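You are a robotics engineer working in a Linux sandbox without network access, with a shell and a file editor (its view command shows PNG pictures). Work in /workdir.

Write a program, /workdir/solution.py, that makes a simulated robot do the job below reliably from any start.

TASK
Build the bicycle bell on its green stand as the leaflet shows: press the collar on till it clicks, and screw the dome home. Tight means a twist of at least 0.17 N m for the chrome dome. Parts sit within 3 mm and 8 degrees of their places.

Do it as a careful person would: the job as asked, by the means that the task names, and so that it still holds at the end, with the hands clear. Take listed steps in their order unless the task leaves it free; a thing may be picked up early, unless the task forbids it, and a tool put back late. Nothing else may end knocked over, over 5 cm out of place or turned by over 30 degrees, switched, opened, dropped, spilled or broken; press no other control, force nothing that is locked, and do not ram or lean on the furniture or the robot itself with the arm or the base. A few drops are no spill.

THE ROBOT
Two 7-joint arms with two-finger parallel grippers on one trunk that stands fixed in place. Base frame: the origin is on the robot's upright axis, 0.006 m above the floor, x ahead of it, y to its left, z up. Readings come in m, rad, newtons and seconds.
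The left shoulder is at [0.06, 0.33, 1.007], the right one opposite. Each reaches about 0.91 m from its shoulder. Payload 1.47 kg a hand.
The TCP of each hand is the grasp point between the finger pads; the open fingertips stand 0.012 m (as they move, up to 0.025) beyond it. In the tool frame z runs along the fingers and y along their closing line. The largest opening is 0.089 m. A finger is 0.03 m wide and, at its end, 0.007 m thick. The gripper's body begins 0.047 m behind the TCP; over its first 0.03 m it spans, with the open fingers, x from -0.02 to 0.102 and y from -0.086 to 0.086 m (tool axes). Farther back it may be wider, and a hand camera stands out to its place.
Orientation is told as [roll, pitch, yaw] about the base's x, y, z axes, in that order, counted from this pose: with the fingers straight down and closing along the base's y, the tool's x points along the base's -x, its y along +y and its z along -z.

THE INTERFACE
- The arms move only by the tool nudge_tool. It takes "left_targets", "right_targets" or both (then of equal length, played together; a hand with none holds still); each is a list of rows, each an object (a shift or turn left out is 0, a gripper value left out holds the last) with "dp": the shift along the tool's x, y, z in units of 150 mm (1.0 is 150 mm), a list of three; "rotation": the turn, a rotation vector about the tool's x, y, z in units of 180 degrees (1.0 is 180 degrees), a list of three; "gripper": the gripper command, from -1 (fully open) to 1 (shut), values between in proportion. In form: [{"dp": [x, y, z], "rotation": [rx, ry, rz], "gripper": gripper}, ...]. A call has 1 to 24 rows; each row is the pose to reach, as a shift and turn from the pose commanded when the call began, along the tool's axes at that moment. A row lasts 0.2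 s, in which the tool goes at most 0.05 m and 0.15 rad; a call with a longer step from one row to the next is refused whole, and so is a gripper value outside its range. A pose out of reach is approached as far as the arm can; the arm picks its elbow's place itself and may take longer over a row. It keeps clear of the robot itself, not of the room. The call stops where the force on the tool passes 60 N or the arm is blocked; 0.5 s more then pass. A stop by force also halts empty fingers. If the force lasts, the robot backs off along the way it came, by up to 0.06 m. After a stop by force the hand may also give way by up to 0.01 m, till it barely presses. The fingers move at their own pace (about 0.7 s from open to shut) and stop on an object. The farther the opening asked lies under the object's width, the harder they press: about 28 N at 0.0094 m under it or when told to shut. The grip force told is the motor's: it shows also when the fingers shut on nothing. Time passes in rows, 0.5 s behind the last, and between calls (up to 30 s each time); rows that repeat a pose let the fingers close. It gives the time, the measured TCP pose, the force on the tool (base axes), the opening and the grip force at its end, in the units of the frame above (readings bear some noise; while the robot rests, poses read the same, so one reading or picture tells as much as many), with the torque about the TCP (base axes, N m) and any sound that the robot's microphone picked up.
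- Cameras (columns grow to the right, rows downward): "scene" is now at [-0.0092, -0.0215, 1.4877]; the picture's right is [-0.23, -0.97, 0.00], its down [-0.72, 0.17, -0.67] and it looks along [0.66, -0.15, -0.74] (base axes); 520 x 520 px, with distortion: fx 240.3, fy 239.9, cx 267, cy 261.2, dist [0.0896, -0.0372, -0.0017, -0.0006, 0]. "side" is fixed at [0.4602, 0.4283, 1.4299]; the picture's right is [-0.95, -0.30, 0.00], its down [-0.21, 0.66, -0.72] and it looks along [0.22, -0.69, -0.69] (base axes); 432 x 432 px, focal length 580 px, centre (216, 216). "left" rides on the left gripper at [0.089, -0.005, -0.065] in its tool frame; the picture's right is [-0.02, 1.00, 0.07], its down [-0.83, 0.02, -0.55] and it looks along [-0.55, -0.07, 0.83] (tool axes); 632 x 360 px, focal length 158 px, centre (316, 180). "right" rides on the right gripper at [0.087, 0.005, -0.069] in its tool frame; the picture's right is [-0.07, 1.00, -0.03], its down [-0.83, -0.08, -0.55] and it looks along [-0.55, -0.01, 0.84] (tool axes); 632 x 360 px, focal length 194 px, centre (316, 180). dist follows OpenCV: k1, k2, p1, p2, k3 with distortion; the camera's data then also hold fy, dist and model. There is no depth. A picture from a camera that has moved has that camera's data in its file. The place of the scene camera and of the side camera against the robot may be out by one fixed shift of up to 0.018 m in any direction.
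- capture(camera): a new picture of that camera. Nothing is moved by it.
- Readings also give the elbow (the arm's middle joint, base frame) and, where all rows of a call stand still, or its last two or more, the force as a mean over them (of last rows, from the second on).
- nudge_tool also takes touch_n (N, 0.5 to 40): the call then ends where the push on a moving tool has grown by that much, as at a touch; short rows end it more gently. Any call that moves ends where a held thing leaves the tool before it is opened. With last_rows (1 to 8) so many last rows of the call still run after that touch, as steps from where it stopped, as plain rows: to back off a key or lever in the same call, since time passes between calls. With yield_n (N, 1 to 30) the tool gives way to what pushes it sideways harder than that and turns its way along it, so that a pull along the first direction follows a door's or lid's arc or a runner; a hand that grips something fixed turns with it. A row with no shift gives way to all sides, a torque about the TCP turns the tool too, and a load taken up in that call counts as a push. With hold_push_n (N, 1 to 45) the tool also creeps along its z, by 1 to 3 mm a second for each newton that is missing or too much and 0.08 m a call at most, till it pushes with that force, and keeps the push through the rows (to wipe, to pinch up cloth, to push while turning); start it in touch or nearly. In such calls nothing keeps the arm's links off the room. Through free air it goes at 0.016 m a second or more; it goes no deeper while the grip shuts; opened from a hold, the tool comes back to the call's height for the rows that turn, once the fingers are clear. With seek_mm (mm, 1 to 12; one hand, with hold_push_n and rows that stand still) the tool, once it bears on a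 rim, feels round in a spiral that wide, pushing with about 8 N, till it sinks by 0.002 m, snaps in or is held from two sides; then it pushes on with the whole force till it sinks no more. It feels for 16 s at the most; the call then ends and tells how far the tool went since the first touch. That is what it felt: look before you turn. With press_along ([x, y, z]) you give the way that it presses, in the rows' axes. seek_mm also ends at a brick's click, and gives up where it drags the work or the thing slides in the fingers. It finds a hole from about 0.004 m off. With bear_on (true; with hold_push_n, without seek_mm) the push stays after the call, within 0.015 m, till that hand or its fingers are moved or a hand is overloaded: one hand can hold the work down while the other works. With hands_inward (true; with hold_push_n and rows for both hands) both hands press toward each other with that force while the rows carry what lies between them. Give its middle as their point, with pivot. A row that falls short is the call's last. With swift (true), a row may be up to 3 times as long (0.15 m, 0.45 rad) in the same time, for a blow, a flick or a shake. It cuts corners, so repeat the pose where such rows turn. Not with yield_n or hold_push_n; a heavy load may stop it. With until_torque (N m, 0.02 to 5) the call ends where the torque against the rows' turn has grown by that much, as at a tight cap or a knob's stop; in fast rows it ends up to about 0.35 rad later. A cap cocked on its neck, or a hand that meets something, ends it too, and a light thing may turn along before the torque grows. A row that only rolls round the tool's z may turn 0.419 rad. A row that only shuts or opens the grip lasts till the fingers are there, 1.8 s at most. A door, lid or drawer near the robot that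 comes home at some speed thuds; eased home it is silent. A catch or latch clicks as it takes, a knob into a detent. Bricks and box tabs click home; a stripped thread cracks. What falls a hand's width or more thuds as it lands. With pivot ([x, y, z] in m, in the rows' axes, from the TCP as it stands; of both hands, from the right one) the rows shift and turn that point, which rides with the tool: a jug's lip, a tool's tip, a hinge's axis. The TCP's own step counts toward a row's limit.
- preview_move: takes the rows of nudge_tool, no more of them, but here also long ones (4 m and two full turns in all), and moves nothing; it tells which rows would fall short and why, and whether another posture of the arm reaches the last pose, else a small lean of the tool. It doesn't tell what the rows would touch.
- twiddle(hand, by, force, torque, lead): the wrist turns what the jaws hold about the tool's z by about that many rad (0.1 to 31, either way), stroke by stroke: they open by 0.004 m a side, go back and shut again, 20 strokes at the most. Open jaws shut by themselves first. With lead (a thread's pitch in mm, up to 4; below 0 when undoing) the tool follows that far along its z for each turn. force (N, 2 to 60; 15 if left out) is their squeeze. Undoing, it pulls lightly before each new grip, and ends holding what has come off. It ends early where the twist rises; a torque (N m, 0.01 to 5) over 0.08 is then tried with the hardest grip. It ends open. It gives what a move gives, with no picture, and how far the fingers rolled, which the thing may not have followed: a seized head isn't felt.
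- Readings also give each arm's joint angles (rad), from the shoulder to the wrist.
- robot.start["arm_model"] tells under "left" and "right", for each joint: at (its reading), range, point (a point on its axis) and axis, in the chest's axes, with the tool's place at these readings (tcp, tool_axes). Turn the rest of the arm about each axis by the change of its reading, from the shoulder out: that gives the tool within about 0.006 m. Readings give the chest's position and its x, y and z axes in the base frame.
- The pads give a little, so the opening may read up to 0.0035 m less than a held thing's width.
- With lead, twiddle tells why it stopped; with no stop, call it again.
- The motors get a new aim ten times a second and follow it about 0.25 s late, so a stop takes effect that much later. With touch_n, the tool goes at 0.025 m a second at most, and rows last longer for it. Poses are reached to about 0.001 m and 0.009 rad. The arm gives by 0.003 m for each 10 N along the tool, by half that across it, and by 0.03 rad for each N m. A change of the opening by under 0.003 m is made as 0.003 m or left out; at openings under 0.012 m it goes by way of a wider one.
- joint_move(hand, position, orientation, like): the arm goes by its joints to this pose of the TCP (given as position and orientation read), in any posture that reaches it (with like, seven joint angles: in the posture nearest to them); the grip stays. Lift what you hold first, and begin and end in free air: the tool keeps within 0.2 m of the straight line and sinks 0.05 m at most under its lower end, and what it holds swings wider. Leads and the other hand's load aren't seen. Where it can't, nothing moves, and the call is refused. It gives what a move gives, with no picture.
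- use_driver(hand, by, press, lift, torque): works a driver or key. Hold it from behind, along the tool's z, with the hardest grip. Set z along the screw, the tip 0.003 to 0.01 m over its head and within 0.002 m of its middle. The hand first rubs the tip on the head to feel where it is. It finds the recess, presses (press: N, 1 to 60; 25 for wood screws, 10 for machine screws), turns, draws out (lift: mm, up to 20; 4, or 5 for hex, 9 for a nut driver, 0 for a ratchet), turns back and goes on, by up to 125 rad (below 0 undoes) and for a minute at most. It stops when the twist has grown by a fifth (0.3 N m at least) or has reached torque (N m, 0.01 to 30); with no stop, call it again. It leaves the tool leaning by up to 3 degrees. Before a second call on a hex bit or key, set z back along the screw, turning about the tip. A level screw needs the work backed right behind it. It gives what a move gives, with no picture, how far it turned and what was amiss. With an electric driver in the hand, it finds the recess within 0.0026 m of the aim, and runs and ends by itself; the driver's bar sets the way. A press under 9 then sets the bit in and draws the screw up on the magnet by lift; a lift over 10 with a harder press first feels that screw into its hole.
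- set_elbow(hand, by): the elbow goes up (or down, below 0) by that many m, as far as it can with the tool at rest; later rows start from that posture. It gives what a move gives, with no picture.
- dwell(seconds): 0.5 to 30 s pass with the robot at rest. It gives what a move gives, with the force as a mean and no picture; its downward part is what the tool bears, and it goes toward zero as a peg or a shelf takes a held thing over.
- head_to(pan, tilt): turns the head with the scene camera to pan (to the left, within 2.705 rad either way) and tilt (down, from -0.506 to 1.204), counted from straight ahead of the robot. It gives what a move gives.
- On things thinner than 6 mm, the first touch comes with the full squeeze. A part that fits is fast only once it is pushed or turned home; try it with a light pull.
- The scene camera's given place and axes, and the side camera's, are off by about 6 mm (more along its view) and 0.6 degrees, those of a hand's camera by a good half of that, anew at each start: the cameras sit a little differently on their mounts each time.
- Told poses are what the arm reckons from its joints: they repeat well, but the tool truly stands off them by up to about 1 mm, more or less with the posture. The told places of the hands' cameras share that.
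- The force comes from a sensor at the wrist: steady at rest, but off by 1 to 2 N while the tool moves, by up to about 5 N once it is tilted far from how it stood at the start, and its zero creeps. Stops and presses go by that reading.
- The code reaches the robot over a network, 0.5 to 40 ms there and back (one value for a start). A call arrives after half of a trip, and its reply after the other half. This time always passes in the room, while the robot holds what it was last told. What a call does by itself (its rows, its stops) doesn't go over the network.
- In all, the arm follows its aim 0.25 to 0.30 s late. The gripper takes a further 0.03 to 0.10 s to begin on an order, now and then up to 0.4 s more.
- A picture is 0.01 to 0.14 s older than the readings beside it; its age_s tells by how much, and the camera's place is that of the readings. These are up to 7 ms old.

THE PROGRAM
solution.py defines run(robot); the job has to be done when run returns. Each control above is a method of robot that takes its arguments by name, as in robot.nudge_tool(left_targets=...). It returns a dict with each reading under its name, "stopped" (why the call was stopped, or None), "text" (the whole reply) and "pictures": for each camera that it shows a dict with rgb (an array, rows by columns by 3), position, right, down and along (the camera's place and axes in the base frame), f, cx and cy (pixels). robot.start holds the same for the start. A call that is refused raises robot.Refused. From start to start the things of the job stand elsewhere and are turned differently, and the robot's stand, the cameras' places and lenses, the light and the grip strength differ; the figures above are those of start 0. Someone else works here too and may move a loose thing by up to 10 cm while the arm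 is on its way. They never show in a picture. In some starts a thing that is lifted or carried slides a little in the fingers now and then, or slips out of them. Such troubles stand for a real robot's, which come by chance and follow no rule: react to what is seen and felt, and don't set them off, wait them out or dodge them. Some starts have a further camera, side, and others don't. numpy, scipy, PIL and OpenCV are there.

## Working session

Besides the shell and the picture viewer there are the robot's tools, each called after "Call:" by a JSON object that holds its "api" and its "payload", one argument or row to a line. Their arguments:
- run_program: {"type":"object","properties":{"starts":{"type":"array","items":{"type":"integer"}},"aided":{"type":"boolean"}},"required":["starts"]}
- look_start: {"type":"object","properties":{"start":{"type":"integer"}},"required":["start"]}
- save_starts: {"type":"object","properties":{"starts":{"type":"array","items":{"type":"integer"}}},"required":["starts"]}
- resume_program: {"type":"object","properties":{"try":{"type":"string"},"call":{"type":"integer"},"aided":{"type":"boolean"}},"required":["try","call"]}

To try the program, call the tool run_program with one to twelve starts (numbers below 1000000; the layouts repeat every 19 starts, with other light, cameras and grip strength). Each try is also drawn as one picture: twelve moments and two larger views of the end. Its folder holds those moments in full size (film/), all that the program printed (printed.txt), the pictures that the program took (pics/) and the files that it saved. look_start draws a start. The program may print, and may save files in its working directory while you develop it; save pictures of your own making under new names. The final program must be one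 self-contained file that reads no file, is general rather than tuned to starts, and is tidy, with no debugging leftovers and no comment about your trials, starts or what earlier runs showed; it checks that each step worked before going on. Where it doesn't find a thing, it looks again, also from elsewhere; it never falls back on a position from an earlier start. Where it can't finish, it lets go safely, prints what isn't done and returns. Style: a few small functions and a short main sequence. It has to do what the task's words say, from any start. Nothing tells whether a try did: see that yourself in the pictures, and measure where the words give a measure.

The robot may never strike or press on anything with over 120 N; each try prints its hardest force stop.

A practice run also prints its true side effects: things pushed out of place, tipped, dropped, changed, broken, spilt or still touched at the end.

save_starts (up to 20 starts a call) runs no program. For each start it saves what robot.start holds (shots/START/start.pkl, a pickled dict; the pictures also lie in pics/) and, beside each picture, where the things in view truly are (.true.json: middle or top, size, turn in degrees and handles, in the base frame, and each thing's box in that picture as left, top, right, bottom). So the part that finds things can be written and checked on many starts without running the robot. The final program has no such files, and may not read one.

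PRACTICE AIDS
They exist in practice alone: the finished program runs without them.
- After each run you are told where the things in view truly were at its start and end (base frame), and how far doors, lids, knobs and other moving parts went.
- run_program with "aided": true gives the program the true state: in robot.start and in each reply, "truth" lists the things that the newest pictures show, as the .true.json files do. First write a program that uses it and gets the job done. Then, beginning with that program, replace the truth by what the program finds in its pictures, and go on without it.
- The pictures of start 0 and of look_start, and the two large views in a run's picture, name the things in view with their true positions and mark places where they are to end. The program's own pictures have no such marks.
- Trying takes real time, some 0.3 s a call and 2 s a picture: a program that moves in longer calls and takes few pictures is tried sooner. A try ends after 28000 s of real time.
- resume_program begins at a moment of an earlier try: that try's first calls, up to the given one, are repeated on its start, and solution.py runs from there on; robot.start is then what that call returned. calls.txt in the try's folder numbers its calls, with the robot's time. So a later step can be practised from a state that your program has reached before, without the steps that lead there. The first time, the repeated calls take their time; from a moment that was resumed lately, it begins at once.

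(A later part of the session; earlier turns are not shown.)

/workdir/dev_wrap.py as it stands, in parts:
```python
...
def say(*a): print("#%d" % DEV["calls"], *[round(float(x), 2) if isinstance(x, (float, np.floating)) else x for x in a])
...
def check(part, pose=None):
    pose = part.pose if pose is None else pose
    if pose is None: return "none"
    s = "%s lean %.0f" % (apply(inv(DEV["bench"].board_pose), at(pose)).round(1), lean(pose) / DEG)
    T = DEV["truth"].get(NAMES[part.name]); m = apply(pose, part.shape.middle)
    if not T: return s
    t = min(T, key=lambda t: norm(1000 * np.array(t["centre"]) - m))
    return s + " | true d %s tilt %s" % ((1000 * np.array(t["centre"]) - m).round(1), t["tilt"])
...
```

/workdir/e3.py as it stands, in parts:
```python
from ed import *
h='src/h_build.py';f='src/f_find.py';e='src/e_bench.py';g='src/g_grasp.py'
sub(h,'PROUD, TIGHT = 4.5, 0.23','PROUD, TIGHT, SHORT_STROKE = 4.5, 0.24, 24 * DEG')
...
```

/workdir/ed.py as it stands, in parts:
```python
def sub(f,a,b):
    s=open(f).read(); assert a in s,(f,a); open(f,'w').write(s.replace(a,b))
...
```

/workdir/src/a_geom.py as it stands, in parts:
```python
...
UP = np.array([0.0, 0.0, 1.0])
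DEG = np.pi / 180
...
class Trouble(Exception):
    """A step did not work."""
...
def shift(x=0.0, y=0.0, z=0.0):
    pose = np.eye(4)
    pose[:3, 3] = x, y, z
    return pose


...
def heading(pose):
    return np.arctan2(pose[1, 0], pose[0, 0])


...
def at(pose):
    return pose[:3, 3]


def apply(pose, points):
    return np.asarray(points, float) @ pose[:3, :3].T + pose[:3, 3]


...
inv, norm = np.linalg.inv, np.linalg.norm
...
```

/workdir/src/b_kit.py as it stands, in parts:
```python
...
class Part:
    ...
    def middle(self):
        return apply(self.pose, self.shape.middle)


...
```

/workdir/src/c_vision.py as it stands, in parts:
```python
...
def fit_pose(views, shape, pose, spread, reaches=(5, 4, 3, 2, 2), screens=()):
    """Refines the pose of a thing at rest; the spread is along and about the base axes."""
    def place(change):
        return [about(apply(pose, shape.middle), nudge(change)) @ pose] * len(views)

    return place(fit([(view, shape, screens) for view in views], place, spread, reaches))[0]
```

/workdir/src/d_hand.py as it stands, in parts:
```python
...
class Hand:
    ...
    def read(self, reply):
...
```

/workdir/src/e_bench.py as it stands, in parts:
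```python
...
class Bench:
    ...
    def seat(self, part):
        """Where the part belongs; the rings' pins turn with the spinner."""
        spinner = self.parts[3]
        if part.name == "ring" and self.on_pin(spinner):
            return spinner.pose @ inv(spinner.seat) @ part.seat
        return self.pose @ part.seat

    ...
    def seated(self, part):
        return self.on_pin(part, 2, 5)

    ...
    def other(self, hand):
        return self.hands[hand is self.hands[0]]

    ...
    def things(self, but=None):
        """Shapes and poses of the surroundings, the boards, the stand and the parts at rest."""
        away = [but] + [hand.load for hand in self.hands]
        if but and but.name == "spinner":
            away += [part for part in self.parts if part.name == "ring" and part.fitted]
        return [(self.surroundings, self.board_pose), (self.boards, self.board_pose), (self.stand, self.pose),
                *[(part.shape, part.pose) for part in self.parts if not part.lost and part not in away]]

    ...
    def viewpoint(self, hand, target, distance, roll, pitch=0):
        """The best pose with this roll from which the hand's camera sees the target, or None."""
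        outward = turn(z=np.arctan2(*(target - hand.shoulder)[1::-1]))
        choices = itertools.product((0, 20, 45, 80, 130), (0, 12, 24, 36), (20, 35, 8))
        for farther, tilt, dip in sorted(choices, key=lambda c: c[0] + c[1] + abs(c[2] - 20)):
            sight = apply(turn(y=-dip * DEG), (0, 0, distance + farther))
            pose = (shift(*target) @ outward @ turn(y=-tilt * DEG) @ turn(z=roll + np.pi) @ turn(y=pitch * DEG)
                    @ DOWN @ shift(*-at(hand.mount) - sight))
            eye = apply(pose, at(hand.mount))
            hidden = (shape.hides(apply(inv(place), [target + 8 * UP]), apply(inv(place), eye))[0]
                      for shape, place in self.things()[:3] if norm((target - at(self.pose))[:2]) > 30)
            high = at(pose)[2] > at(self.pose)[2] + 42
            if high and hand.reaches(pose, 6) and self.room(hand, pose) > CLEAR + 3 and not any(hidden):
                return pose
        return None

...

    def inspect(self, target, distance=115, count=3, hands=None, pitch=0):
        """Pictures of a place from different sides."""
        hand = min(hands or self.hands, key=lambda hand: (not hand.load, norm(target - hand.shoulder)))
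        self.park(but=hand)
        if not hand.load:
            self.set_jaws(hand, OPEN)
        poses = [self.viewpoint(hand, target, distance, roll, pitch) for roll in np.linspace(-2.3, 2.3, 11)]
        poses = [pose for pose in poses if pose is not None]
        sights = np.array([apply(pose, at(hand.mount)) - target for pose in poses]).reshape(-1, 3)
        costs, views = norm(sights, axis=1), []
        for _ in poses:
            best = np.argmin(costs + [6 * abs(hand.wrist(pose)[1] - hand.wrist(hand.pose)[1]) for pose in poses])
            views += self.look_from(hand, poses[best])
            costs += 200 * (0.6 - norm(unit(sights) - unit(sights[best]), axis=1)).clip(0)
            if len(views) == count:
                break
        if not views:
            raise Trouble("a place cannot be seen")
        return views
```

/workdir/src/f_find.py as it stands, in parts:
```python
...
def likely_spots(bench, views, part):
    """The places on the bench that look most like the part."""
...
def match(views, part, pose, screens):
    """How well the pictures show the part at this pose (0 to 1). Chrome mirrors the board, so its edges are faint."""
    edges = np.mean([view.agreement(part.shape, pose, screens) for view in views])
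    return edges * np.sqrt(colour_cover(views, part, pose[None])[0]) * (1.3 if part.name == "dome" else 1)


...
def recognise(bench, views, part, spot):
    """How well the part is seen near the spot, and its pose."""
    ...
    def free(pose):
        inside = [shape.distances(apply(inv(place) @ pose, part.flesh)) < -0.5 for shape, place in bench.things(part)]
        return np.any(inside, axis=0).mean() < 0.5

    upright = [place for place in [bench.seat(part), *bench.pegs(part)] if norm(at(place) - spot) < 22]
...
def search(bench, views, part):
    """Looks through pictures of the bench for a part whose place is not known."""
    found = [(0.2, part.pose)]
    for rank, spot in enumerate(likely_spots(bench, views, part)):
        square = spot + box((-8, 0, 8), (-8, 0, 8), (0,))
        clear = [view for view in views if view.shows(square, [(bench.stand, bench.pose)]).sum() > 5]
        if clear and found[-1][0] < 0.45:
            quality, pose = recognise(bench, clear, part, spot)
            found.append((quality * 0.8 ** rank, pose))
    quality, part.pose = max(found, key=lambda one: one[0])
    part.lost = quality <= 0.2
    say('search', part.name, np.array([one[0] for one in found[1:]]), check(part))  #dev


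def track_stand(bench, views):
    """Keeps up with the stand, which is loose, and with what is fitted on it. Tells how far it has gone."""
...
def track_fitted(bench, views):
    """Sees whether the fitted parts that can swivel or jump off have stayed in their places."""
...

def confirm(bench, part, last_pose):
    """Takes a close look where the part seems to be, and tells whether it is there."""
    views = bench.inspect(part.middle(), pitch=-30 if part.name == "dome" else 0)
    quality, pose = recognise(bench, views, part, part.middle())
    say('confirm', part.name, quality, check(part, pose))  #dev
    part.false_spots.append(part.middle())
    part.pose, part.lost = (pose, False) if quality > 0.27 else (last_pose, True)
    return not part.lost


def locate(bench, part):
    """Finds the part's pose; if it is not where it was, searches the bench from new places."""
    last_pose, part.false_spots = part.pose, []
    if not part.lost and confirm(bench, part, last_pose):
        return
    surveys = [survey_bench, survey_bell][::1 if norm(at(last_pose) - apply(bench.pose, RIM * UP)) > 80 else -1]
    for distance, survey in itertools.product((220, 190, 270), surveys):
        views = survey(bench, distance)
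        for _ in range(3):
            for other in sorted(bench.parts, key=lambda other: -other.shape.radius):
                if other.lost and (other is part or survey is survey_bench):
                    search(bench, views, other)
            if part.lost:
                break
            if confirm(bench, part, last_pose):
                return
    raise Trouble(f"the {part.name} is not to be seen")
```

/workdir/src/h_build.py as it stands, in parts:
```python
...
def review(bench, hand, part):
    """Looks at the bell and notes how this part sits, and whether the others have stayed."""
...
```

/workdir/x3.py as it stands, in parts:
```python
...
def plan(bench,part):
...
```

```bash
cd /workdir && cat src/h_build.py
```

```text
# ---------------------------------------------------------------- handling the parts

TIGHT, SHORT_STROKE = 0.25, 24 * DEG


def grasp(bench, part, plan):
    """Closes the jaws on the part, after a last look from just over it."""
    hand = plan.hand
    bench.set_jaws(hand, plan.opening)
    bench.move(hand, above(plan.pick, 30))
    views, screens = [hand.look()], bench.things(part)[1:]
    pose = fit_pose(views, part.shape, part.pose, [2, 2, 0.01, 0.001, 0.001, 3], screens=screens)
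    gone = match(views, part, pose, screens) < 0.15 or norm(at(pose) - at(part.pose)) > 2.5
    say(' hover', match(views, part, pose, screens), in_sight(views, part, pose, screens), at(pose) - at(part.pose))  #dev
    if gone and in_sight(views, part, pose, screens):
        raise Trouble(f"the {part.name} is no longer where it was")
    part.failed_picks.append(plan.pick)
    if hand.lower(plan.pick, (16, 10, 6, 3, 0)) > 2:
        say(' stopped', at(hand.pose) - at(plan.pick), hand.force, hand.free_force, hand.wrist(plan.pick), hand.reply[hand.side + "_joint angles"])  #dev
        raise Trouble(f"the fingers did not get down to the {part.name}")
    hand.close_on(plan.width)


def lift(part, plan):
    """Lifts the part, and feels on the way that nothing heavy comes along."""
    hand = plan.hand
    hand.load, hand.width, hand.grip = part, plan.width, inv(hand.pose) @ plan.pick @ plan.grip
    hand.grip[1, 3] = plan.grip[1, 3]
    part.pose = hand.pose @ hand.grip
    part.failed_picks.pop()
    start = hand.pose
    if not hand.feel(above(start, 3), 9) or hand.force[2] < hand.free_force[2] - 2.5:
        say(' caught', hand.force, hand.free_force)  #dev
        hand.play([start] * 3)
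        hand.unload().failed_picks.append(plan.pick)
        raise Trouble(f"the {part.name} is caught")
    say(' lifted', hand.opening, hand.force - hand.free_force)  #dev
    hand.glide(above(start, 30), step=6)


def let_go(hand, spare=RELEASE):
    if hand.load:
        hand.unload()
    hand.set_jaws(hand.opening + spare)
    hand.glide(above(hand.pose, 25), step=6)


def set_down(bench, hand, put):
    bench.move(hand, above(put, 15))
    height = hand.lower(put, (6, 2, -0.5))
    say(' set down', height, hand.force)  #dev
    let_go(hand, RELEASE + 3)


def put_away(bench, hand):
    """Sets a held part down on a free place of the board, the way up that it lay."""
    track_stand(bench, bench.inspect(apply(bench.pose, RIM * UP), 170, 2))
    pick = hand.load.pose @ inv(hand.grip)
    tilt = np.arctan2(pick[2, 0], -pick[2, 2])
    puts = resting_puts(bench, hand, hand.load, hand.grip, hand.width, tilt, *resting_places(bench, hand.load))
    set_down(bench, hand, next(puts, pick))


def turn_over(bench, giver):
    """Passes the dome, held by its open side, to the other hand, which sets it down upright."""
    dome, taker, back = giver.load, bench.other(giver), shift(z=-70)
    give, take = choose_meeting(bench, giver, back)
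    bench.move(giver, give)
    take = giver.pose @ inv(give) @ take
    taker.set_jaws(giver.width + 14)
    bench.travel(taker, take @ back)
    if not all(taker.feel(take @ shift(z=-short), 6) for short in (30, 10, 0)):
        raise Trouble("the second hand did not get at the dome")
    taker.close_on(giver.width)
    taker.load, taker.width, taker.grip = dome, giver.width, inv(taker.pose) @ giver.pose @ giver.grip
    giver.load, dome.pose = None, dome.pose @ dome.flip
    giver.set_jaws(OPEN)
    giver.glide(give @ back, step=10)
    put_away(bench, taker)


def push_clear(bench, part):
    """Pushes a part that no grip gets at to a place with more room."""
    hand, start, end = choose_push(bench, part)
    say('push', part.name, hand.side, at(inv(bench.pose) @ end) - at(inv(bench.pose) @ start), lean(start @ DOWN) / DEG)  #dev
    bench.set_jaws(hand, 0)
    bench.move(hand, start @ shift(z=-60))
    hand.glide(start @ shift(z=-20))
    if all(hand.feel(start @ shift(z=-back)) for back in (12, 6, 3, 0)):
        hand.feel(end)
        part.pose, part.failed_picks = shift(*at(hand.pose) - at(start) - 3 * unit(at(end) - at(start))) @ part.pose, []
    hand.glide(hand.pose @ shift(z=-60), step=6)


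def check_grip(hand, view):
    """Sees how the part sits between the pads, where it may have slid."""
    def rated(slide, weight):
        def place(change):
            return [view.tool @ about(fingertip(hand.opening) * UP, nudge(slide + change)) @ hand.grip]

        spread = [0.5, 0.3, 0.5, 0.5, 2, 0.5] if weight == 1 else [1, 0.5, 1.5, 0.5, 6, 0.5]
        pose = place(fit([(view, hand.load.shape, ())], place, spread, (4, 3, 2, 2)))[0]
        return weight * view.agreement(hand.load.shape, pose), pose

    found = [rated(np.zeros(6), 1)] + [rated(np.array([d / 2, 0, d, 0, 0, 0]), 0.75) for d in (-4, -2, 0, 2, 4)]
    say(' in hand', np.array([one[0] for one in found]), at(inv(view.tool) @ max(found, key=lambda one: one[0])[1]) - at(hand.grip))  #dev
    hand.grip = inv(view.tool) @ max(found, key=lambda one: one[0])[1]
    say('  held', check(hand.load, hand.pose @ hand.grip))  #dev


def insert(bench, hand, put):
    """Lines the held part up with its pin and slides it down; feels for the pin if it does not go."""
    part = hand.load
    bench.move(hand, bench.clear_over(hand, above(put, part.entry + 8)))
    hand.play(hand.line(hand.pose, above(put, part.entry + 5), 4), touch_n=4)
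    view = hand.look()
    if track_stand(bench, [view]) > 3:
        raise Trouble("the stand has been moved")
    check_grip(hand, view)
    goal = shift(*at(bench.seat(part)) - at(put @ hand.grip)) @ put
    stages = (part.entry + 3, part.entry + 1, *np.arange(part.entry - 3, part.slack + 1, -5), part.slack - 1)
    hand.lower(goal, stages)
    if part.name == "dome":
        say(' touched', at(hand.pose) - at(goal), hand.force)  #dev
        hand.play([shift(*offset) @ hand.pose for offset in circle(0.8, 0, sides=12)] + [hand.pose] * 3,
                  hold_push_n=4, press_along=hand.down())
    if at(hand.pose)[2] - at(goal)[2] > PROUD:
        say(' blocked', at(hand.pose) - at(goal), hand.force)  #dev
        hand.play([hand.pose] * 3, hold_push_n=6, seek_mm=4, press_along=hand.down())
    say(' lowered', at(hand.pose) - at(goal), hand.force)  #dev
    if at(hand.pose)[2] - at(goal)[2] > PROUD:
        raise Trouble(f"the {part.name} does not go down its pin")
    let_go(hand)


def swivel(hand, put):
    """Turns a part that is held on its pin."""
    hand.play(hand.line(hand.pose, put, 1) + [put] * 2, touch_n=6)
    let_go(hand)


def review(bench, hand, part):
    """Looks at the bell and notes how this part sits, and whether the others have stayed."""
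    views = bench.inspect(apply(bench.seat(part), part.shape.middle), hands=[hand])
    track_stand(bench, views)
    screens = bench.things(part)[2:]
    poses = [fit_pose(views, part.shape, bench.seat(part) @ shift(z=height), [1, 1, 1, 2, 2, 6], screens=screens)
             for height in np.arange(0, part.entry + 2, 3)]
    qualities = [match(views, part, pose, screens) * 0.93 ** rank for rank, pose in enumerate(poses)]
    part.pose, part.lost = poses[np.argmax(qualities)], max(qualities) < (0.36 if part.name == "dome" else 0.2)
    say('review', part.name, np.array(qualities), at(inv(bench.seat(part)) @ part.pose), heading(inv(bench.seat(part)) @ part.pose) / DEG, check(part))  #dev
    track_fitted(bench, views)
    if part.lost:
        raise Trouble(f"the {part.name} is not on its pin")


# ---------------------------------------------------------------- the collar and the dome

def tool_at_seat(bench, part):
    """The hand that best gets at the part on its seat, the width it holds and its pose there."""
    for _, hand, width, _, put in fitting_grips(bench, part):
        return hand, width, put
    raise Trouble(f"no hand gets at the {part.name}")


def press_collar(bench, collar):
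    """Presses on the collar with the fingertips, on both sides of the post, until it clicks."""
    (hand, _, goal), opening = tool_at_seat(bench, collar), 5.2 * bench.size + 2.6
    goal[:3, 3] = apply(bench.seat(collar), (0, 0, COLLAR * bench.size)) - fingertip(opening) * goal[:3, 2]
    bench.set_jaws(hand, opening)
    bench.move(hand, above(goal, 20))
    height = hand.lower(goal, (14, 10, 7, 4, -2))
    say(' touch', height, hand.opening, lean(goal @ DOWN) / DEG)  #dev
    for force in range(5, 46, 5):
        hand.press(force, yield_n=2)
        collar.loose = "snap" not in hand.reply.get("heard", "")
        if not collar.loose:
            break
    say(' pressed', force, collar.loose, at(hand.pose) - at(goal))  #dev
    hand.press(1, yield_n=1.5)
    let_go(hand, 8)
    review(bench, hand, collar)
    if collar.loose and height < 1:
        collar.pose = collar.pose @ collar.flip
        raise Trouble("the collar went down without a click, as it does when it is upside down")


def run_down(hand, dome, start, width, axis):
    """Turns the dome stroke by stroke until it bears. Ends with open jaws about it, ready for a new stroke."""
    for _ in range(24):
        hand.close_on(width)
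        free = hand.play([shift(z=-1.2) @ about(axis, turn(z=-angle)) @ start
                          for angle in np.linspace(0, STROKE, 14)[1:]], until_torque=0.06)
        say(' stroke', at(hand.pose)[2] - at(start)[2], hand.force, hand.torque[2] * 1000, heading(hand.pose @ inv(start)) / DEG)  #dev
        hand.set_jaws(width + 8)
        hand.glide(above(start, 1.5))
        hand.feel(start)
        if not free:
            return
        dome.turned += STROKE
    raise Trouble("the dome does not draw down")


def bearing_poses(bench, hand, turner):
    """The poses at which shut fingers bear on the stand's foot, those farthest from the turning hand first."""
    sweep = [(hand_shape(round(turner.opening)), about(at(bench.pose), turn(z=-angle)) @ turner.pose)
             for angle in np.linspace(0, SHORT_STROKE, 3)]
    outward, choices = np.arctan2(*(at(bench.pose) - hand.shoulder)[1::-1]), []
    for x, swing, tilt, roll in itertools.product((-32, 0, 32), range(-45, 46, 15), (56, 62, 68, 74), (-80, -60, 60, 80)):
        tool = turn(z=outward + swing * DEG) @ turn(y=-tilt * DEG) @ turn(z=(180 + roll) * DEG) @ DOWN
        corner = min(apply(tool, box((-15, 15), (-7, 7), (fingertip(0),))), key=lambda point: point[2])
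        pose = shift(*apply(bench.pose, bench.size * np.array([x, -26, FOOT])) - corner) @ tool
        if (hand.reaches(pose, 10) and gap(hand_shape(0), pose, bench.things()[:2]) > 10
                and gap(hand_shape(0), shift(z=4) @ pose, bench.things()[2:]) > 2):
            choices.append((-gap(hand_shape(0), pose, sweep, 60), pose))
            choices[-1] += ((x, swing, tilt, roll),)  #dev
    say(' bearing', [(round(-choice[0]), choice[2]) for choice in by_cost(choices)[:4]])  #dev
    return [choice[1] for choice in by_cost(choices)]


@contextlib.contextmanager
def holding_stand(bench, hand, turner):
    """Has the free hand hold the stand down, which would else turn with the dome."""
    hand.set_jaws(0)
    for pose in bearing_poses(bench, hand, turner)[:12]:
        over = shift(z=4) @ pose
        route = bench.route(hand, over @ shift(z=-90))
        if route and hand.can_follow(*route, over, pose):
            break
    else:
        raise Trouble("no hand gets at the stand's foot")
    hand.glide(*route, over @ shift(z=-30))
    try:
        if not hand.feel(over, 6) or hand.feel(shift(z=-6) @ pose):
            raise Trouble("the fingers did not come to bear on the stand's foot")
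        hand.press(15, bear_on=True)
        say(' bears', at(hand.pose) - at(pose), hand.force, hand.opening, turn_of(inv(pose) @ hand.pose) / DEG)  #dev
        yield
    finally:
        hand.press(1)
        say(' eased', at(hand.pose) - at(pose), hand.force, hand.opening, turn_of(inv(pose) @ hand.pose) / DEG)  #dev
        hand.glide(shift(z=5) @ hand.pose)
        say(' up', at(hand.pose) - at(pose), hand.force)  #dev
        hand.glide(route[-1], step=10)
        hand.glide(*route[::-1], hand.home)


def tighten(hand, width, axis):
    """Twists the dome on by ever smaller steps; tells whether the twist felt at the wrist has come up to tight."""
    start = hand.pose
    for _ in range(3):
        slack, twist, turned = hand.twist(axis), 0, 0
        hand.close_on(width)
        while twist < TIGHT and turned < SHORT_STROKE:
            step = np.interp(twist, (0, TIGHT), (1.5, 0.5)) * DEG
            hand.play([about(axis, turn(z=-step * share)) @ hand.pose for share in (0.5, 1, 1)])
            twist, turned = hand.twist(axis) - slack, turned + step
            say(' twist', twist * 1000, hand.force, heading(hand.pose @ inv(start)) / DEG, at(hand.pose) - axis)  #dev
        hand.set_jaws(width + 8)
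        if twist >= TIGHT:
            return True
        hand.glide(start)
    return False


def screw_dome(bench, dome):
    (hand, width, start), axis = tool_at_seat(bench, dome), at(bench.pose)
    bench.set_jaws(hand, width + 10)
    bench.move(hand, above(start, 25))
    if hand.lower(start, (12, 4, 0)) > 2:
        raise Trouble("the fingers did not get down to the dome")
    run_down(hand, dome, start, width, axis)
    if dome.turned < 2 * np.pi:
        raise Trouble("the dome bears too soon")
    with holding_stand(bench, bench.other(hand), hand):
        dome.loose = not tighten(hand, width, axis)
    let_go(hand, 0)
    review(bench, hand, dome)


# ---------------------------------------------------------------- the job

def carry_out(bench, part, plan):
    grasp(bench, part, plan)
    if plan.fits and bench.on_pin(part, 2):
        swivel(plan.hand, plan.put)
        return
    lift(part, plan)
    if plan.fits:
        insert(bench, plan.hand, plan.put)
    elif part.name == "dome" and lean(part.pose) > np.pi / 2:
        turn_over(bench, plan.hand)
    else:
        set_down(bench, plan.hand, plan.put)


def make_room(bench, part):
    """Frees a part that no grip gets at. If it has fallen into the bell, the part that went in last comes off again."""
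    mounted = [other for other in bench.parts if bench.on_pin(other)]
    if not (mounted and bench.astray(part)):
        push_clear(bench, part)
        return
    mounted[-1].fitted = False
    bench.ground = Ground(bench)
    if not (plan := choose_plan(bench, mounted[-1])):
        raise Trouble(f"the {mounted[-1].name} cannot be taken off")
    carry_out(bench, mounted[-1], plan)


def fit_part(bench, part):
    """One go at a part: it either ends fitted or lies better for the next go."""
    locate(bench, part)
    if not (bench.on_pin(part) if part.loose else bench.seated(part)):
        if not (plan := choose_plan(bench, part)):
            make_room(bench, part)
            return
        carry_out(bench, part, plan)
        if plan.fits:
            review(bench, plan.hand, part)
    if part.loose and bench.on_pin(part):
        {"collar": press_collar, "dome": screw_dome}[part.name](bench, part)
    part.fitted = bench.seated(part) and not part.loose


def next_part(bench):
    """The part whose turn it is, unless another one has fallen into the bell."""
    return min((part for part in bench.parts if not part.fitted), key=lambda part: not bench.astray(part), default=None)


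def unfold_arms(bench):
    for hand in bench.hands:
        hand.unfold()


def clear_hands(bench):
    """Lets go safely, backs off and takes both hands home."""
    for hand in bench.hands:
        hand.rest()
        if not hand.load and hand.opening > 1 and hand.reply[hand.side + "_gripper_force"] > 5:
            hand.set_jaws(hand.opening + RELEASE)
        if bench.room(hand, hand.pose) < CLEAR:
            hand.play(hand.line(hand.pose, above(hand.pose, 30), 4), touch_n=10)
        if hand.load:
            put_away(bench, hand)
    for hand in bench.hands:
        if not attempt(Bench.travel, bench, hand, hand.home) and at(hand.pose)[2] < at(hand.home)[2] - 100:
            hand.glide(hand.raised(hand.pose, at(hand.home)[2] - 80))
        hand.unfold()


def attempt(step, bench, *arguments):
    """Runs a step, and tells whether it went without trouble."""
    try:
        step(bench, *arguments)
    except (Trouble, bench.robot.Refused) as trouble:
        print("Trouble:", trouble)
        return False
    return True


def build(bench):
    while (part := next_part(bench)) and part.goes < 16:
        part.goes += 1
        if not attempt(fit_part, bench, part) or any(hand.wound_up() for hand in bench.hands):
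            any(attempt(clear_hands, bench) for _ in range(3))


def run(robot):
    bench = Bench(robot)
    attempt(unfold_arms, bench)
    if any(attempt(measure_kit, bench) for _ in range(3)):
        build(bench)
    any(attempt(clear_hands, bench) for _ in range(3))
    missing = [part.name for part in bench.parts if not part.fitted]
    print("Not done: " + ", ".join(missing) if missing else "The bell is built.")
```

```bash
cd /workdir && cat lg.sh tt.py show.py lib.py dev_wrap.py; ls runs/032_start56; tail -12 runs/032_start56/calls.txt | cut -c1-200
```

```text
#!/bin/bash
# lg.sh RUN START [from to]
awk -v a=${3:-0} -v b=${4:-99999} '{n=$1; sub("#","",n); if (n+0>=a && n+0<=b || n+0==0) print}' /workdir/runs/$(printf %03d $1)_start$2/full.txt | sed -E "s/ +/ /g; s/\[ /[/g; s/hand would fall short': 'row [0-9, ]*//; s/\(1 is at the shoulder\)//; s/; another posture.*//; s/stopped in row ([0-9]+) \((left|right) hand\)/row \1/; s/the force on the tool changed by as much as was asked; the/touch/" | cut -c1-${W:-210}
import sys,pickle,numpy as np
L=pickle.load(open(f'/workdir/runs/{int(sys.argv[1]):03d}_start{sys.argv[2]}/log.pkl','rb'))
a,b=int(sys.argv[3]),int(sys.argv[4]);names=sys.argv[5:]
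last=None
for v in L['views']:
    if a<=v['call']<=b:
        S=np.linalg.inv(v['stand']);h=np.degrees(np.arctan2(v['stand'][1,0],v['stand'][0,0]))
        T=[t for t in v['truth'] or [] if any(n in t['name'] for n in names)]
        key=[(t['name'],t['centre'],t['tilt']) for t in T]
        if key!=last and T:
            print(v['call'],'; '.join('%s %s y%d t%d'%(t['name'].split()[-1],(S@[*(1000*np.array(t['centre'])),1])[:3].round().astype(int),(t.get('yaw',t.get('turn',0))-h+180)%360-180,t['tilt']) for t in T)); last=key
# show.py RUN START from to [part] [half] : logged views with beliefs
from lib import *
import sys
a=sys.argv;b,V=views(a[1],a[2]);W=[v for v in V if int(a[3])<=v.r['call']<=int(a[4])]
ims=[]
for v in W:
    if len(a)>5:
        i=int(a[5]);p=b.parts[i];T=v.tool@v.r['grip'] if v.r['load']==i else v.r['parts'][i]
        if T is None: continue
        ims.append(label(draw(v,[(p.shape,T)] if len(a)<8 else [],apply(T,p.shape.middle),float(a[6]) if len(a)>6 else 35,360),f"{v.r['call']} {v.tag.split('/')[-1]}"))
    else: ims.append(label(cv2.resize(v.rgb,None,fx=.8,fy=.8,interpolation=cv2.INTER_AREA),f"{v.r['call']} {v.hand.side} {v.tag.split('/')[-1]}"))
grid(ims,min(len(ims),4 if len(a)>5 else 3))
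import glob as _g
for _f in sorted(_g.glob('/workdir/src/[a-y]_*.py')): exec(compile(open(_f).read(),_f,'exec'))
def say(*a): print(*[round(float(x), 2) if isinstance(x, (float, np.floating)) else x for x in a])
def check(*p): return ''
from ut import load,grid,label
import pickle,time
np.set_printoptions(precision=2,suppress=True,linewidth=170)
class FakeRobot:
    def __init__(s,n): s.start=pickle.load(open(f'/workdir/shots/{n}/start.pkl','rb')) if isinstance(n,int) else n
def draw(v,items,P,half,n=450,gamma=.75,screens=()):
    eye=at(v.camera);z=unit(P-eye);x=unit(np.cross(z,UP if abs(z[2])<.97 else v.camera[:3,1]));y=np.cross(z,x);g=np.linspace(-half,half,n)
    im=cv2.remap(v.rgb,v.pixels(P+g[None,:,None]*x+g[:,None,None]*y).astype(np.float32),None,cv2.INTER_CUBIC)
    im=(255*(im/255.)**gamma).astype(np.uint8)
    for (shape,T),col in zip(items,itertools.cycle([(0,255,0),(255,255,0),(0,255,255),(255,0,255)])):
        pts,_,_=v.outline(shape,T,screens);d=apply(T,pts)-eye;d=d*(norm(P-eye)/(d@z))[:,None]
        for a,b in (np.stack([d@x,d@y],1)/half+1)/2*(n-1):
            if 0<a<n and 0<b<n: cv2.circle(im,(int(a*16),int(b*16)),12,col,-1,cv2.LINE_AA,4)
    return im
def old_views(n,start=0):
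    R=FakeRobot(start);H={s:Hand(R,s) for s in('left','right')};V=[]
    for r in load(n):
        h=H[r['side']];h.opening=r['w']*1000;v=View(r['pic'],h);v.tag=r['tag'];v.truth=r['truth'];V.append(v)
    return H,V
def views(n,start=None):
    d=sorted(_g.glob(f'/workdir/runs/{int(n):03d}_start{"*" if start is None else start}'))[0];L=pickle.load(open(d+'/log.pkl','rb'))
    b=Bench(FakeRobot(L['start']));b.set_kit(L['stand'],L['size']);b.board_pose=L['board']
    for h,e in zip(b.hands,L['errors']): h.mount_error,h.arm_error=e
    V=[]
    for i,r in enumerate(L['views']):
        h=b.hands[r['side']=='right'];h.opening=r['w'];h.told_mount=r['told_mount'];p=dict(r['pic']);p['rgb']=cv2.imdecode(p['rgb'],1);v=View(p,h);v.r=r;v.tag=r['tag'];v.n=i;V.append(v)
    b.L=L
    return b,V
def beliefs(b,v):
    r=v.r;it=[(b.stand,r['stand'])]
    it+=[(p.shape,v.tool@r['grip'] if i==r['load'] else T) for i,(p,T) in enumerate(zip(b.parts,r['parts'])) if T is not None]
    return it
def sub(f,a,b):
    s=open(f).read(); assert a in s,(f,a); open(f,'w').write(s.replace(a,b))
def starts(n): return sorted(int(d.split('start')[1]) for d in _g.glob(f'/workdir/runs/{int(n):03d}_*'))
NAMES={'lever':'thumb lever','spring':'lever spring','cog':'cog','spinner':'spinner','ring':'striker ring','collar':'collar','dome':'chrome dome'}
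def truth_of(b,part):
    return min(b.L['truth'][NAMES[part.name]],key=lambda t:t['centre'][2]-.01*t['centre'][1])
def true_pose(b,part):
    t=truth_of(b,part);R=turn(z=(t['yaw']+(35.8 if part.name=='lever' else 0))*DEG)
    return shift(*1000*np.array(t['centre'])-apply(R,part.shape.middle))@R
def state(run,s,call):
    b,V=views(run,s);v=[v for v in V if v.r['call']>=call][0];r=v.r
    b.pose,b.board_pose=r['stand'],r['board']
    for p,T,f in zip(b.parts,r['parts'],r['fitted']): p.lost=T is None;p.pose=np.eye(4) if T is None else T;p.fitted=f
    b.set_next_edge(r['edge'])
    for h in b.hands: h.can_follow=lambda *a:True;h.pose=h.home
    b.park=lambda **k:None
    return b,V


# ---- development wrapper
import pickle, traceback, sys
np.set_printoptions(precision=2, suppress=True, linewidth=200)
LOG = []
DEV = {"calls": 0, "truth": {}, "bench": None}
class Spy:
    def __init__(s, robot):
        s._r = robot; s.start = robot.start; s.Refused = robot.Refused; s.note(robot.start)
    def note(s, r):
        if r.get("truth"):
            names = {t["name"] for t in r["truth"]}
            for n in names:
                new = [t for t in r["truth"] if t["name"] == n]
                if len(new) >= len(DEV["truth"].get(n, [])): DEV["truth"][n] = new
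        DEV["last"] = r
    def __getattr__(s, name):
        def call(**kw):
            DEV["calls"] += 1
            r = getattr(s._r, name)(**kw); s.note(r)
            extra = {k: v for k, v in r.items() if k not in s.start and k not in ("truth", "pictures", "text", "stopped") and "mean" not in k and "joints allow" not in k and "stopped in" not in k and "so far" not in k and "still pressing" not in k}
            if name != "capture" and "every row" not in r["text"] and (extra or r.get("stopped")): print("   #%d" % DEV["calls"], name, (r.get("stopped") or "")[:90], str(extra)[:400], [np.round(r.get(k + "_joint angles", []), 1) for k in ("left", "right") if k + "_targets" in kw and "short" in str(extra) + str(r.get("stopped"))] or "")
            return r
        return call
def say(*a): print("#%d" % DEV["calls"], *[round(float(x), 2) if isinstance(x, (float, np.floating)) else x for x in a])
NAMES={'lever':'thumb lever','spring':'lever spring','cog':'cog','spinner':'spinner','ring':'striker ring','collar':'collar','dome':'chrome dome'}
def check(part, pose=None):
    pose = part.pose if pose is None else pose
    if pose is None: return "none"
    s = "%s lean %.0f" % (apply(inv(DEV["bench"].board_pose), at(pose)).round(1), lean(pose) / DEG)
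    T = DEV["truth"].get(NAMES[part.name]); m = apply(pose, part.shape.middle)
    if not T: return s
    t = min(T, key=lambda t: norm(1000 * np.array(t["centre"]) - m))
    return s + " | true d %s tilt %s" % ((1000 * np.array(t["centre"]) - m).round(1), t["tilt"])
_look = Hand.look
def look(self):
    v = _look(self); b = DEV["bench"]; r = DEV["last"]
    pic = dict(r["pictures"][self.side]); pic["rgb"] = cv2.imencode(".png", pic["rgb"])[1]
    v.n = len(LOG)
    LOG.append(dict(call=DEV["calls"], tag="/".join(f.name for f in traceback.extract_stack()[-6:-1]), side=self.side, pic=pic, w=self.opening, truth=r.get("truth"),
                    stand=b.pose, board=b.board_pose, size=b.size, parts=[None if p.lost else p.pose for p in b.parts], fitted=[p.fitted for p in b.parts], edge=b.next_edge, joints=self.reply[self.side + "_joint angles"], load=b.parts.index(self.load) if self.load else None, grip=self.grip,
                    told_mount=self.told_mount, errors=[(h.mount_error, h.arm_error) for h in b.hands]))
    return v
Hand.look = look
_init = Bench.__init__
def init(self, robot): DEV["bench"] = self; _init(self, robot)
Bench.__init__ = init
_run = run
def run(robot):
    import io; out = sys.stdout; sys.stdout = buf = io.StringIO()
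    try: _run(Spy(robot))
    except Exception: traceback.print_exc(file=sys.stdout)
    finally:
        sys.stdout = out; text = buf.getvalue(); open("full.txt", "w").write(text)
        print("\n".join(l[:200] for l in text.splitlines() if any(w in l for w in ("Trouble", "Error", "Not done", "built")))[-500:])
        b = DEV["bench"]
        pickle.dump(dict(views=LOG, start=dict(b.robot.start), truth=DEV["truth"], errors=[(h.mount_error, h.arm_error) for h in b.hands], stand=b.pose, board=b.board_pose, size=b.size), open("log.pkl", "wb"))
calls.txt
film
film.png
full.txt
log.pkl
pics
printed.txt
solution.py
673 1327.6 s dwell
674 1328.6 s dwell
675 1330.0 s nudge_tool
676 1331.0 s joint_move
677 1332.3 s nudge_tool
678 1333.2 s joint_move
679 1334.2 s dwell
680 1335.2 s dwell
681 1336.6 s nudge_tool
682 1337.6 s joint_move
683 1338.9 s nudge_tool
684 1339.8 s joint_move
```

```bash
cd /workdir && W=200 ./lg.sh 29 48 | tail -32 | uniq -c; grep -c . runs/032_start56/full.txt; grep -n -A3 -B3 "cannot be seen" runs/032_start56/full.txt | head -30 | cut -c1-250
```

```text
      1 #104 lifted 2.3 [-0.1 0.1 -0.3]
      1  #106 nudge_tool row 7: the held thing left the tool; the commanded pose is now the {} 
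      1 Trouble: the lever slipped out of the fingers
      1  #107 dwell {'heard': 'thud'} 
      1 #125 stand 0.64 1 [0.09 -0.05] -0.24
      1 #125 search lever [0.24 0.34 0.23 0.15] [46. 16.7 55.7] lean 91 | true d [-79.2 -12.9 -43.6] tilt 90
      1 #135 confirm lever 0.25 [45.9 15.6 30.4] lean 102 | true d [-69.6 -15.3 -22.5] tilt 90
      1 #135 search lever [0.26 0.32 0.18 0.15] [43.7 19. 57.2] lean 94 | true d [-81.5 -14.2 -44.3] tilt 90
      1 #144 confirm lever 0.27 [46.5 -5.9 24.4] lean 90 | true d [-61. -17.1 -19.1] tilt 90
      1 Trouble: the lever cannot be taken where it lies
      1 #162 stand 0.62 1 [-0.06 -0.08] -0.01
      1 #162 search lever [0.36 0.2 0.19 0.15] [44.1 15.6 56.6] lean 96 | true d [-78.8 -14.1 -43.6] tilt 90
      1 #172 confirm lever 0.25 [33.1 21.3 60.9] lean 112 | true d [-74. -15.6 -45. ] tilt 90
      1 #172 search lever [0.26 0.2 0.2 0.18] [42.3 -3.9 21.3] lean 12 | true d [-62.2 -11.7 -26.1] tilt 90
      1 #181 confirm lever 0.34 [48. -5.1 25.2] lean 96 | true d [-61.3 -15.6 -19.4] tilt 90
      1 Trouble: the lever cannot be taken where it lies
      1 #200 stand 0.63 1 [0.02 -0.17] 0.01
      1 #200 search lever [0.44 0.2 0.17 0.15] [48.1 10.3 31.1] lean 92 | true d [-64. -14.7 -24.1] tilt 90
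     13 Trouble: a place cannot be seen
      1 Not done: lever, spring, cog, spinner, ring, ring, collar, dome
46
27-#137  stand 0.64 1 [-0.34 -0.14] -0.3
28-#137 edge -274.0 [ 0.49  0.19 -0.  ] 0.14
29-#137 search ring [0.24 0.15 0.12 0.09] [129.6 -43.5  -0. ] lean 0 | true d [ 56.  143.4  71.6] tilt 3
30:Trouble: a place cannot be seen
31:Trouble: a place cannot be seen
32:Trouble: a place cannot be seen
33:Trouble: a place cannot be seen
34:Trouble: a place cannot be seen
35:Trouble: a place cannot be seen
36:Trouble: a place cannot be seen
37:Trouble: a place cannot be seen
38:Trouble: a place cannot be seen
39:Trouble: a place cannot be seen
40:Trouble: a place cannot be seen
41:Trouble: a place cannot be seen
42:Trouble: a place cannot be seen
43:Trouble: a place cannot be seen
44:Trouble: a place cannot be seen
45:Trouble: a place cannot be seen
46-Not done: ring, collar, dome
```

```bash
cd /workdir && cat ed.py rs.sh mk.sh; python3 tt.py 32 56 0 300 striker; python3 show.py 32 56 0 24 3 40
```

```text
def sub(f,a,b):
    s=open(f).read(); assert a in s,(f,a); open(f,'w').write(s.replace(a,b))
def between(f,a,b,new):
    s=open(f).read(); i=s.index(a); j=s.index(b,i) if b else len(s); open(f,'w').write(s[:i]+new+s[j:])
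#!/bin/bash
# rs.sh RUN START CALL ["python line"] : dev build that resumes the build at that call
cd /workdir; python3 st.py $1 $2 $3 > /tmp/x.py; cat >> /tmp/x.py <<F

def run(robot):
    bench = restore(robot)
    ${4:-pass}
    any(attempt(clear_hands, bench) for _ in range(3))
    build(bench)
    any(attempt(clear_hands, bench) for _ in range(3))
    missing = [part.name for part in bench.parts if not part.fitted]
    print("Not done: " + ", ".join(missing) if missing else "The bell is built.")
F
./mk.sh /tmp/x.py
#!/bin/bash
# mk.sh [extra.py] : dev build
cd /workdir; cat src/[a-y]_*.py $1 dev_wrap.py > solution.py; python3 -c "import ast;ast.parse(open('solution.py').read())"
14 ring [ 82 -43  10] y173 t0; ring [-18   0  75] y-5 t3
27 ring [ 81 -43  10] y172 t0
35 ring [ 81 -43  10] y172 t0; ring [-18   0  75] y-6 t3
58 ring [143   0   2] y176 t0
81 ring [-18   0  85] y-177 t0; ring [-18   0  75] y-6 t3
92 ring [-18   0  78] y-177 t3
95 ring [-18   0  78] y-177 t3; ring [-18   0  74] y-6 t3
107 ring [-17   0  78] y-177 t3
129 ring [-17   0  78] y-177 t3; ring [-17   0  74] y-6 t3
```

View /workdir/v/a.png

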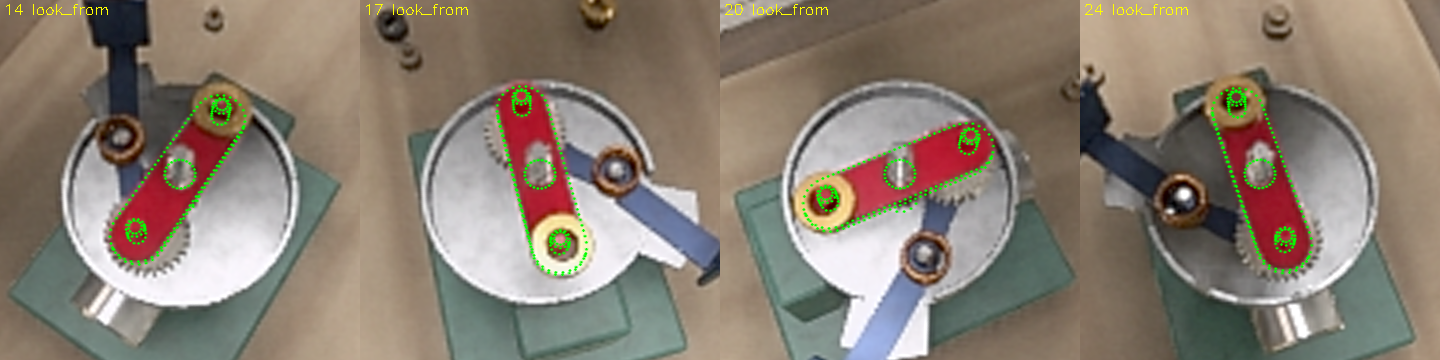

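```bash
cd /workdir && W=160 ./lg.sh 29 56 380 520 | grep -v "^Trouble: a place" | head -60; python3 tt.py 29 56 380 600 striker
```

```text
Trouble: the spinner slipped out of the fingers
#382 confirm spinner 0.72 [-122.8 -16.1 -0.1] lean 0 | true d [0.3 0.7 -0.3] tilt 0
#383 plan spinner right FIT w 11.35 25.35 tilt [-0. -0.] ends 0 at [-0. 0. 60.] yaw 180 grip [0. 0. 34.] room 4
#387 hover 0.7 True [-0.13 -0.09 -0. ]
#393 closed 11.5 11.35 [0.3 -0.6 0.8]
#394 lifted 11.5 [-0.2 0. -0.1]
#399 stand 0.65 1 [-0.14 -0.5 ] 0.02
#399 in hand [0.7 0.21 0.52 0.52 0.48 0.26] [0.2 -0.06 0.22]
#399 held [-0.4 0.1 90.7] lean 1 | true d [-0. 0.2 -0. ] tilt 0
 #405 nudge_tool row 5: touch {} 
 #406 nudge_tool row 7: touch {} 
#406 blocked [0.59 -0.17 13.07] [0.5 -0.6 1.1]
 #407 nudge_tool row 3: it sank and bears again, or is held from two sides; the com {'the right tool went since the first touch': [-0.0009, 0.0012, -0.0137]} 
#407 lowered [-0.41 0.93 -0.63] [0.8 -0.7 1. ]
#420 stand 0.7 1 [0.05 0.36] -0.11
#420 lever [-0.17 -0.18 -0.3 ] 0.57
#420 review spinner [0.6 0.55 0.49 0.24 0.16 0.11 0.1 0.08 0.07 0.06] [-0.16 -0.2 -0.52] 0.09 [-1.1 -0.2 59.3] lean 0 | true d [0.3 0.3 0.3] tilt 0
#429 confirm ring 0.6 [129.1 -43.5 7.8] lean 0 | true d [-0. 0.3 -0.2] tilt 0
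#430 plan ring right FIT w 12.68 26.68 tilt [0. -1.] ends 0 at [-17. -0. 73.] yaw -180 grip [0. 0. 25.] room 2.11
#435 hover 0.55 True [0.37 0.89 -0. ]
#441 closed 12.9 12.68 [1.2 -0.4 0.8]
#442 lifted 12.9 [0. -0.2 -0.4]
 #444 nudge_tool row 13: the held thing left the tool; the commanded pose is now th {} 
Trouble: the ring slipped out of the fingers
#464 stand 0.66 1 [0.04 -0.06] 0.07
#464 search ring [0.47] [11.3 -11.1 64.3] lean 46 | true d [-0.4 0.9 -1.1] tilt 135
#473 confirm ring 0.54 [11.4 -11.4 63.6] lean 40 | true d [-0.2 0.8 -0.5] tilt 135
Trouble: the ring cannot be taken where it lies
#492 stand 0.67 1 [-0.05 -0.03] -0.02
#492 search ring [0.64] [81.1 -43.8 7.8] lean 0 | true d [1. 0.4 -0.1] tilt 0
#502 confirm ring 0.6 [81.1 -43.7 7.8] lean 0 | true d [0.9 0.4 -0.2] tilt 0
#503 plan ring right FIT w 12.68 26.68 tilt [-0. 0.] ends 0 at [-17. -0. 73.] yaw 0 grip [0. -0. 25.] room 1.96
#508 hover 0.61 True [0.16 -0.47 0. ]
#514 closed 12.9 12.68 [0.8 -0.4 1. ]
#515 lifted 12.9 [0.1 0.2 0. ]
#520 stand 0.59 1 [0.01 0.24] 0.17
#520 in hand [0.64 0.3 0.33 0.49 0.43 0.34] [-0.12 0. -0.13]
#520 held [-17. 0.1 83.1] lean 0 | true d [-0.5 0.6 -0.5] tilt 0
Trouble: the ring is not on its pin
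Trouble: the ring cannot be taken where it lies
Trouble: the ring cannot be taken where it lies
Trouble: the ring cannot be taken where it lies
Trouble: the ring cannot be taken where it lies
Trouble: the ring cannot be taken where it lies
Trouble: the ring cannot be taken where it lies
Trouble: the ring cannot be taken where it lies
Trouble: the ring cannot be taken where it lies
Trouble: the ring cannot be taken where it lies
Trouble: the ring cannot be taken where it lies
Trouble: the ring cannot be taken where it lies
Trouble: the ring cannot be taken where it lies
Trouble: the ring cannot be taken where it lies
Not done: ring, ring, collar, dome
382 ring [ 81 -43  10] y172 t0; ring [130 -44  10] y2 t0
454 ring [ 82 -43  10] y173 t0; ring [ 12 -13  65] y1 t135
520 ring [-17   0  85] y172 t0; ring [ 12 -13  65] y0 t135
530 ring [-17   0  62] y-179 t0; ring [ 12 -13  65] y1 t136
```

```bash
cd /workdir && cp -r src old/v26 && python3 - <<'E'
from ed import *
f='src/f_find.py'
sub(f,'''    views = bench.inspect(part.middle(), pitch=-30 if part.name == "dome" else 0)
    quality, pose = recognise(bench, views, part, part.middle())
''','''    views = bench.glimpses(part.middle(), pitch=-30 if part.name == "dome" else 0)
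    quality, pose = recognise(bench, views, part, part.middle()) if views else (0, last_pose)
''')
sub(f,'''        return np.any(inside, axis=0).mean() < 0.5
''','''        fellows = [other.middle() for other in bench.parts if other.name == part.name and other is not part]
        return np.any(inside, axis=0).mean() < 0.5 and all(norm(at(pose) - fellow) > 12 for fellow in fellows)
''')
sub(f,'''    for rank, spot in enumerate(likely_spots(bench, views, part)):
''','''    seat = [(0, at(bench.seat(part)))] * (match(views, part, bench.seat(part), bench.things(part)[2:]) > 0.25)
    for rank, spot in [*seat, *enumerate(likely_spots(bench, views, part))]:
''')
E
grep -n "fellow" src/f_find.py
```

```text
221:        fellows = [other.middle() for other in bench.parts if other.name == part.name and other is not part]
222:        return np.any(inside, axis=0).mean() < 0.5 and all(norm(at(pose) - fellow) > 12 for fellow in fellows)
```

```bash
cd /workdir && rm -rf src && cp -r old/v26 src && python3 - <<'E'
from ed import *
f='src/f_find.py'
sub(f,'''    views = bench.inspect(part.middle(), pitch=-30 if part.name == "dome" else 0)
    quality, pose = recognise(bench, views, part, part.middle())
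''','''    views = bench.inspect(part.middle(), pitch=-30 if part.name == "dome" else 0, least=0)
    quality, pose = recognise(bench, views, part, part.middle()) if views else (0, last_pose)
''')
sub(f,'''        return np.any(inside, axis=0).mean() < 0.5
''','''        return np.any(inside, axis=0).mean() < 0.5 and all(
            norm(apply(pose, part.shape.middle) - other.middle()) > 10
            for other in bench.parts if other.name == part.name and other is not part and not other.lost)
''')
h='src/h_build.py'
s=open(h).read(); i=s.index('def review('); j=s.index('# ---------------------------------------------------------------- the collar')
open(h,'w').write(s[:i]+s[j:])
sub(f,'''def confirm(bench, part, last_pose):''','''def review(bench, part, hands=None):
    """Looks at the bell and notes how this part sits on its pin, and whether the others have stayed."""
    views = bench.inspect(apply(bench.seat(part), part.shape.middle), hands=hands)
    track_stand(bench, views)
    screens = bench.things(part)[2:]
    poses = [fit_pose(views, part.shape, bench.seat(part) @ shift(z=height), [1, 1, 1, 2, 2, 6], screens=screens)
             for height in np.arange(0, part.entry + 2, 3)]
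    qualities = [match(views, part, pose, screens) * 0.93 ** rank for rank, pose in enumerate(poses)]
    part.pose, part.lost = poses[np.argmax(qualities)], max(qualities) < (0.36 if part.name == "dome" else 0.2)
    say('review', part.name, np.array(qualities), at(inv(bench.seat(part)) @ part.pose), heading(inv(bench.seat(part)) @ part.pose) / DEG, check(part))  #dev
    track_fitted(bench, views)


def confirm(bench, part, last_pose):''')
sub(f,'''    last_pose, part.false_spots = part.pose, []
''','''    last_pose, part.false_spots = part.pose, []
    if part.lost and norm(at(last_pose - bench.seat(part))[:2]) < 10:
        review(bench, part)
''')
sub(h,'review(bench, hand, collar)','review(bench, collar, [hand])')
sub(h,'review(bench, hand, dome)','review(bench, dome, [hand])')
sub(h,'review(bench, plan.hand, part)','review(bench, part, [plan.hand])')
sub(h,'''    part.fitted = bench.seated(part) and not part.loose
''','''    if part.lost:
        raise Trouble(f"the {part.name} is not on its pin")
    part.fitted = bench.seated(part) and not part.loose
''')
e='src/e_bench.py'
sub(e,'count=3, hands=None, pitch=0):','count=3, hands=None, pitch=0, least=1):')
sub(e,'''        if not views:
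''','''        if len(views) < least:
''')
sub(e,'[target + 8 * UP]','[target + 12 * UP]')
E
sed -n 440,450p runs/029_start56/calls.txt; ./rs.sh 29 56 446
```

```text
440 899.4 s nudge_tool
441 901.0 s nudge_tool
442 902.5 s nudge_tool
443 904.7 s nudge_tool
444 907.7 s nudge_tool
445 908.7 s dwell
446 909.8 s dwell
447 915.2 s nudge_tool
448 916.2 s nudge_tool
449 917.3 s joint_move
450 918.8 s joint_move
```

Call:
{"api": "resume_program", "payload": {
  "try": "029_start56",
  "call": 446,
  "aided": true
}}

```text
start 56: the program ran to its end; ended at 7874 s after 3144 calls; force stops 0; side effects: none; picture: runs/033_start56/film.png
truly, at the start (base frame, m): thumb lever middle [0.642, 0.073, 0.77], turned -108.0 degrees; lever spring middle [0.713, -0.048, 0.77], turned 57.0 degrees; cog middle [0.641, -0.042, 0.77], turned 92.0 degrees; spinner middle [0.564, 0.091, 0.758], turned -119.0 degrees; striker ring middle [0.622, -0.205, 0.77], turned 78.0 degrees; striker ring middle [0.618, -0.253, 0.77], turned -92.0 degrees; collar middle [0.696, -0.226, 0.764], turned -86.0 degrees; chrome dome middle [0.675, -0.393, 0.759], turned 3.0 degrees; bell base middle [0.671, -0.127, 0.803], turned -95.0 degrees; bicycle bell board middle [0.667, -0.127, 0.76], turned -95.0 degrees; black lock nut middle [0.605, 0.184, 0.768], turned -91.0 degrees; hub cone middle [0.663, 0.183, 0.77], turned -91.0 degrees; snap ring middle [0.655, 0.255, 0.769], turned -91.0 degrees
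truly, at the end (base frame, m): thumb lever middle [0.651, -0.116, 0.83], turned -95.0 degrees; cog middle [0.671, -0.14, 0.825], turned 78.0 degrees; spinner middle [0.672, -0.127, 0.83], turned 85.0 degrees; collar middle [0.696, -0.226, 0.764], turned -86.0 degrees; chrome dome middle [0.675, -0.393, 0.759], turned 3.0 degrees; black lock nut middle [0.605, 0.184, 0.768], turned -91.0 degrees; hub cone middle [0.663, 0.183, 0.77], turned -91.0 degrees; snap ring middle [0.655, 0.255, 0.769], turned -91.0 degrees; hub sprocket middle [0.64, 0.343, 0.769], turned -91.0 degrees; driver middle [0.733, 0.191, 0.771], turned -91.0 degrees; ball cage middle [0.737, 0.27, 0.77], turned -91.0 degrees; ball ring middle [0.736, 0.353, 0.766], turned -91.0 degrees; axle stand middle [0.708, 0.451, 0.821], turned -91.0 degrees; hub gear board middle [0.68, 0.448, 0.761], turned -91.0 degrees; planet gear middle [0.613, 0.53, 0.768], turned -91.0 degrees
ouble: the ring is not to be seen
Trouble: the ring is not to be seen
Trouble: the ring is not to be seen
Trouble: the ring is not to be seen
Trouble: the ring is not to be seen
Trouble: the ring is not to be seen
Trouble: the ring is not to be seen
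Trouble: the ring is not to be seen
Trouble: the ring is not to be seen
Trouble: the ring is not to be seen
Trouble: the ring is not to be seen
Trouble: the ring is not to be seen
Trouble: the ring is not to be seen
Not done: ring, ring, collar, dome
```

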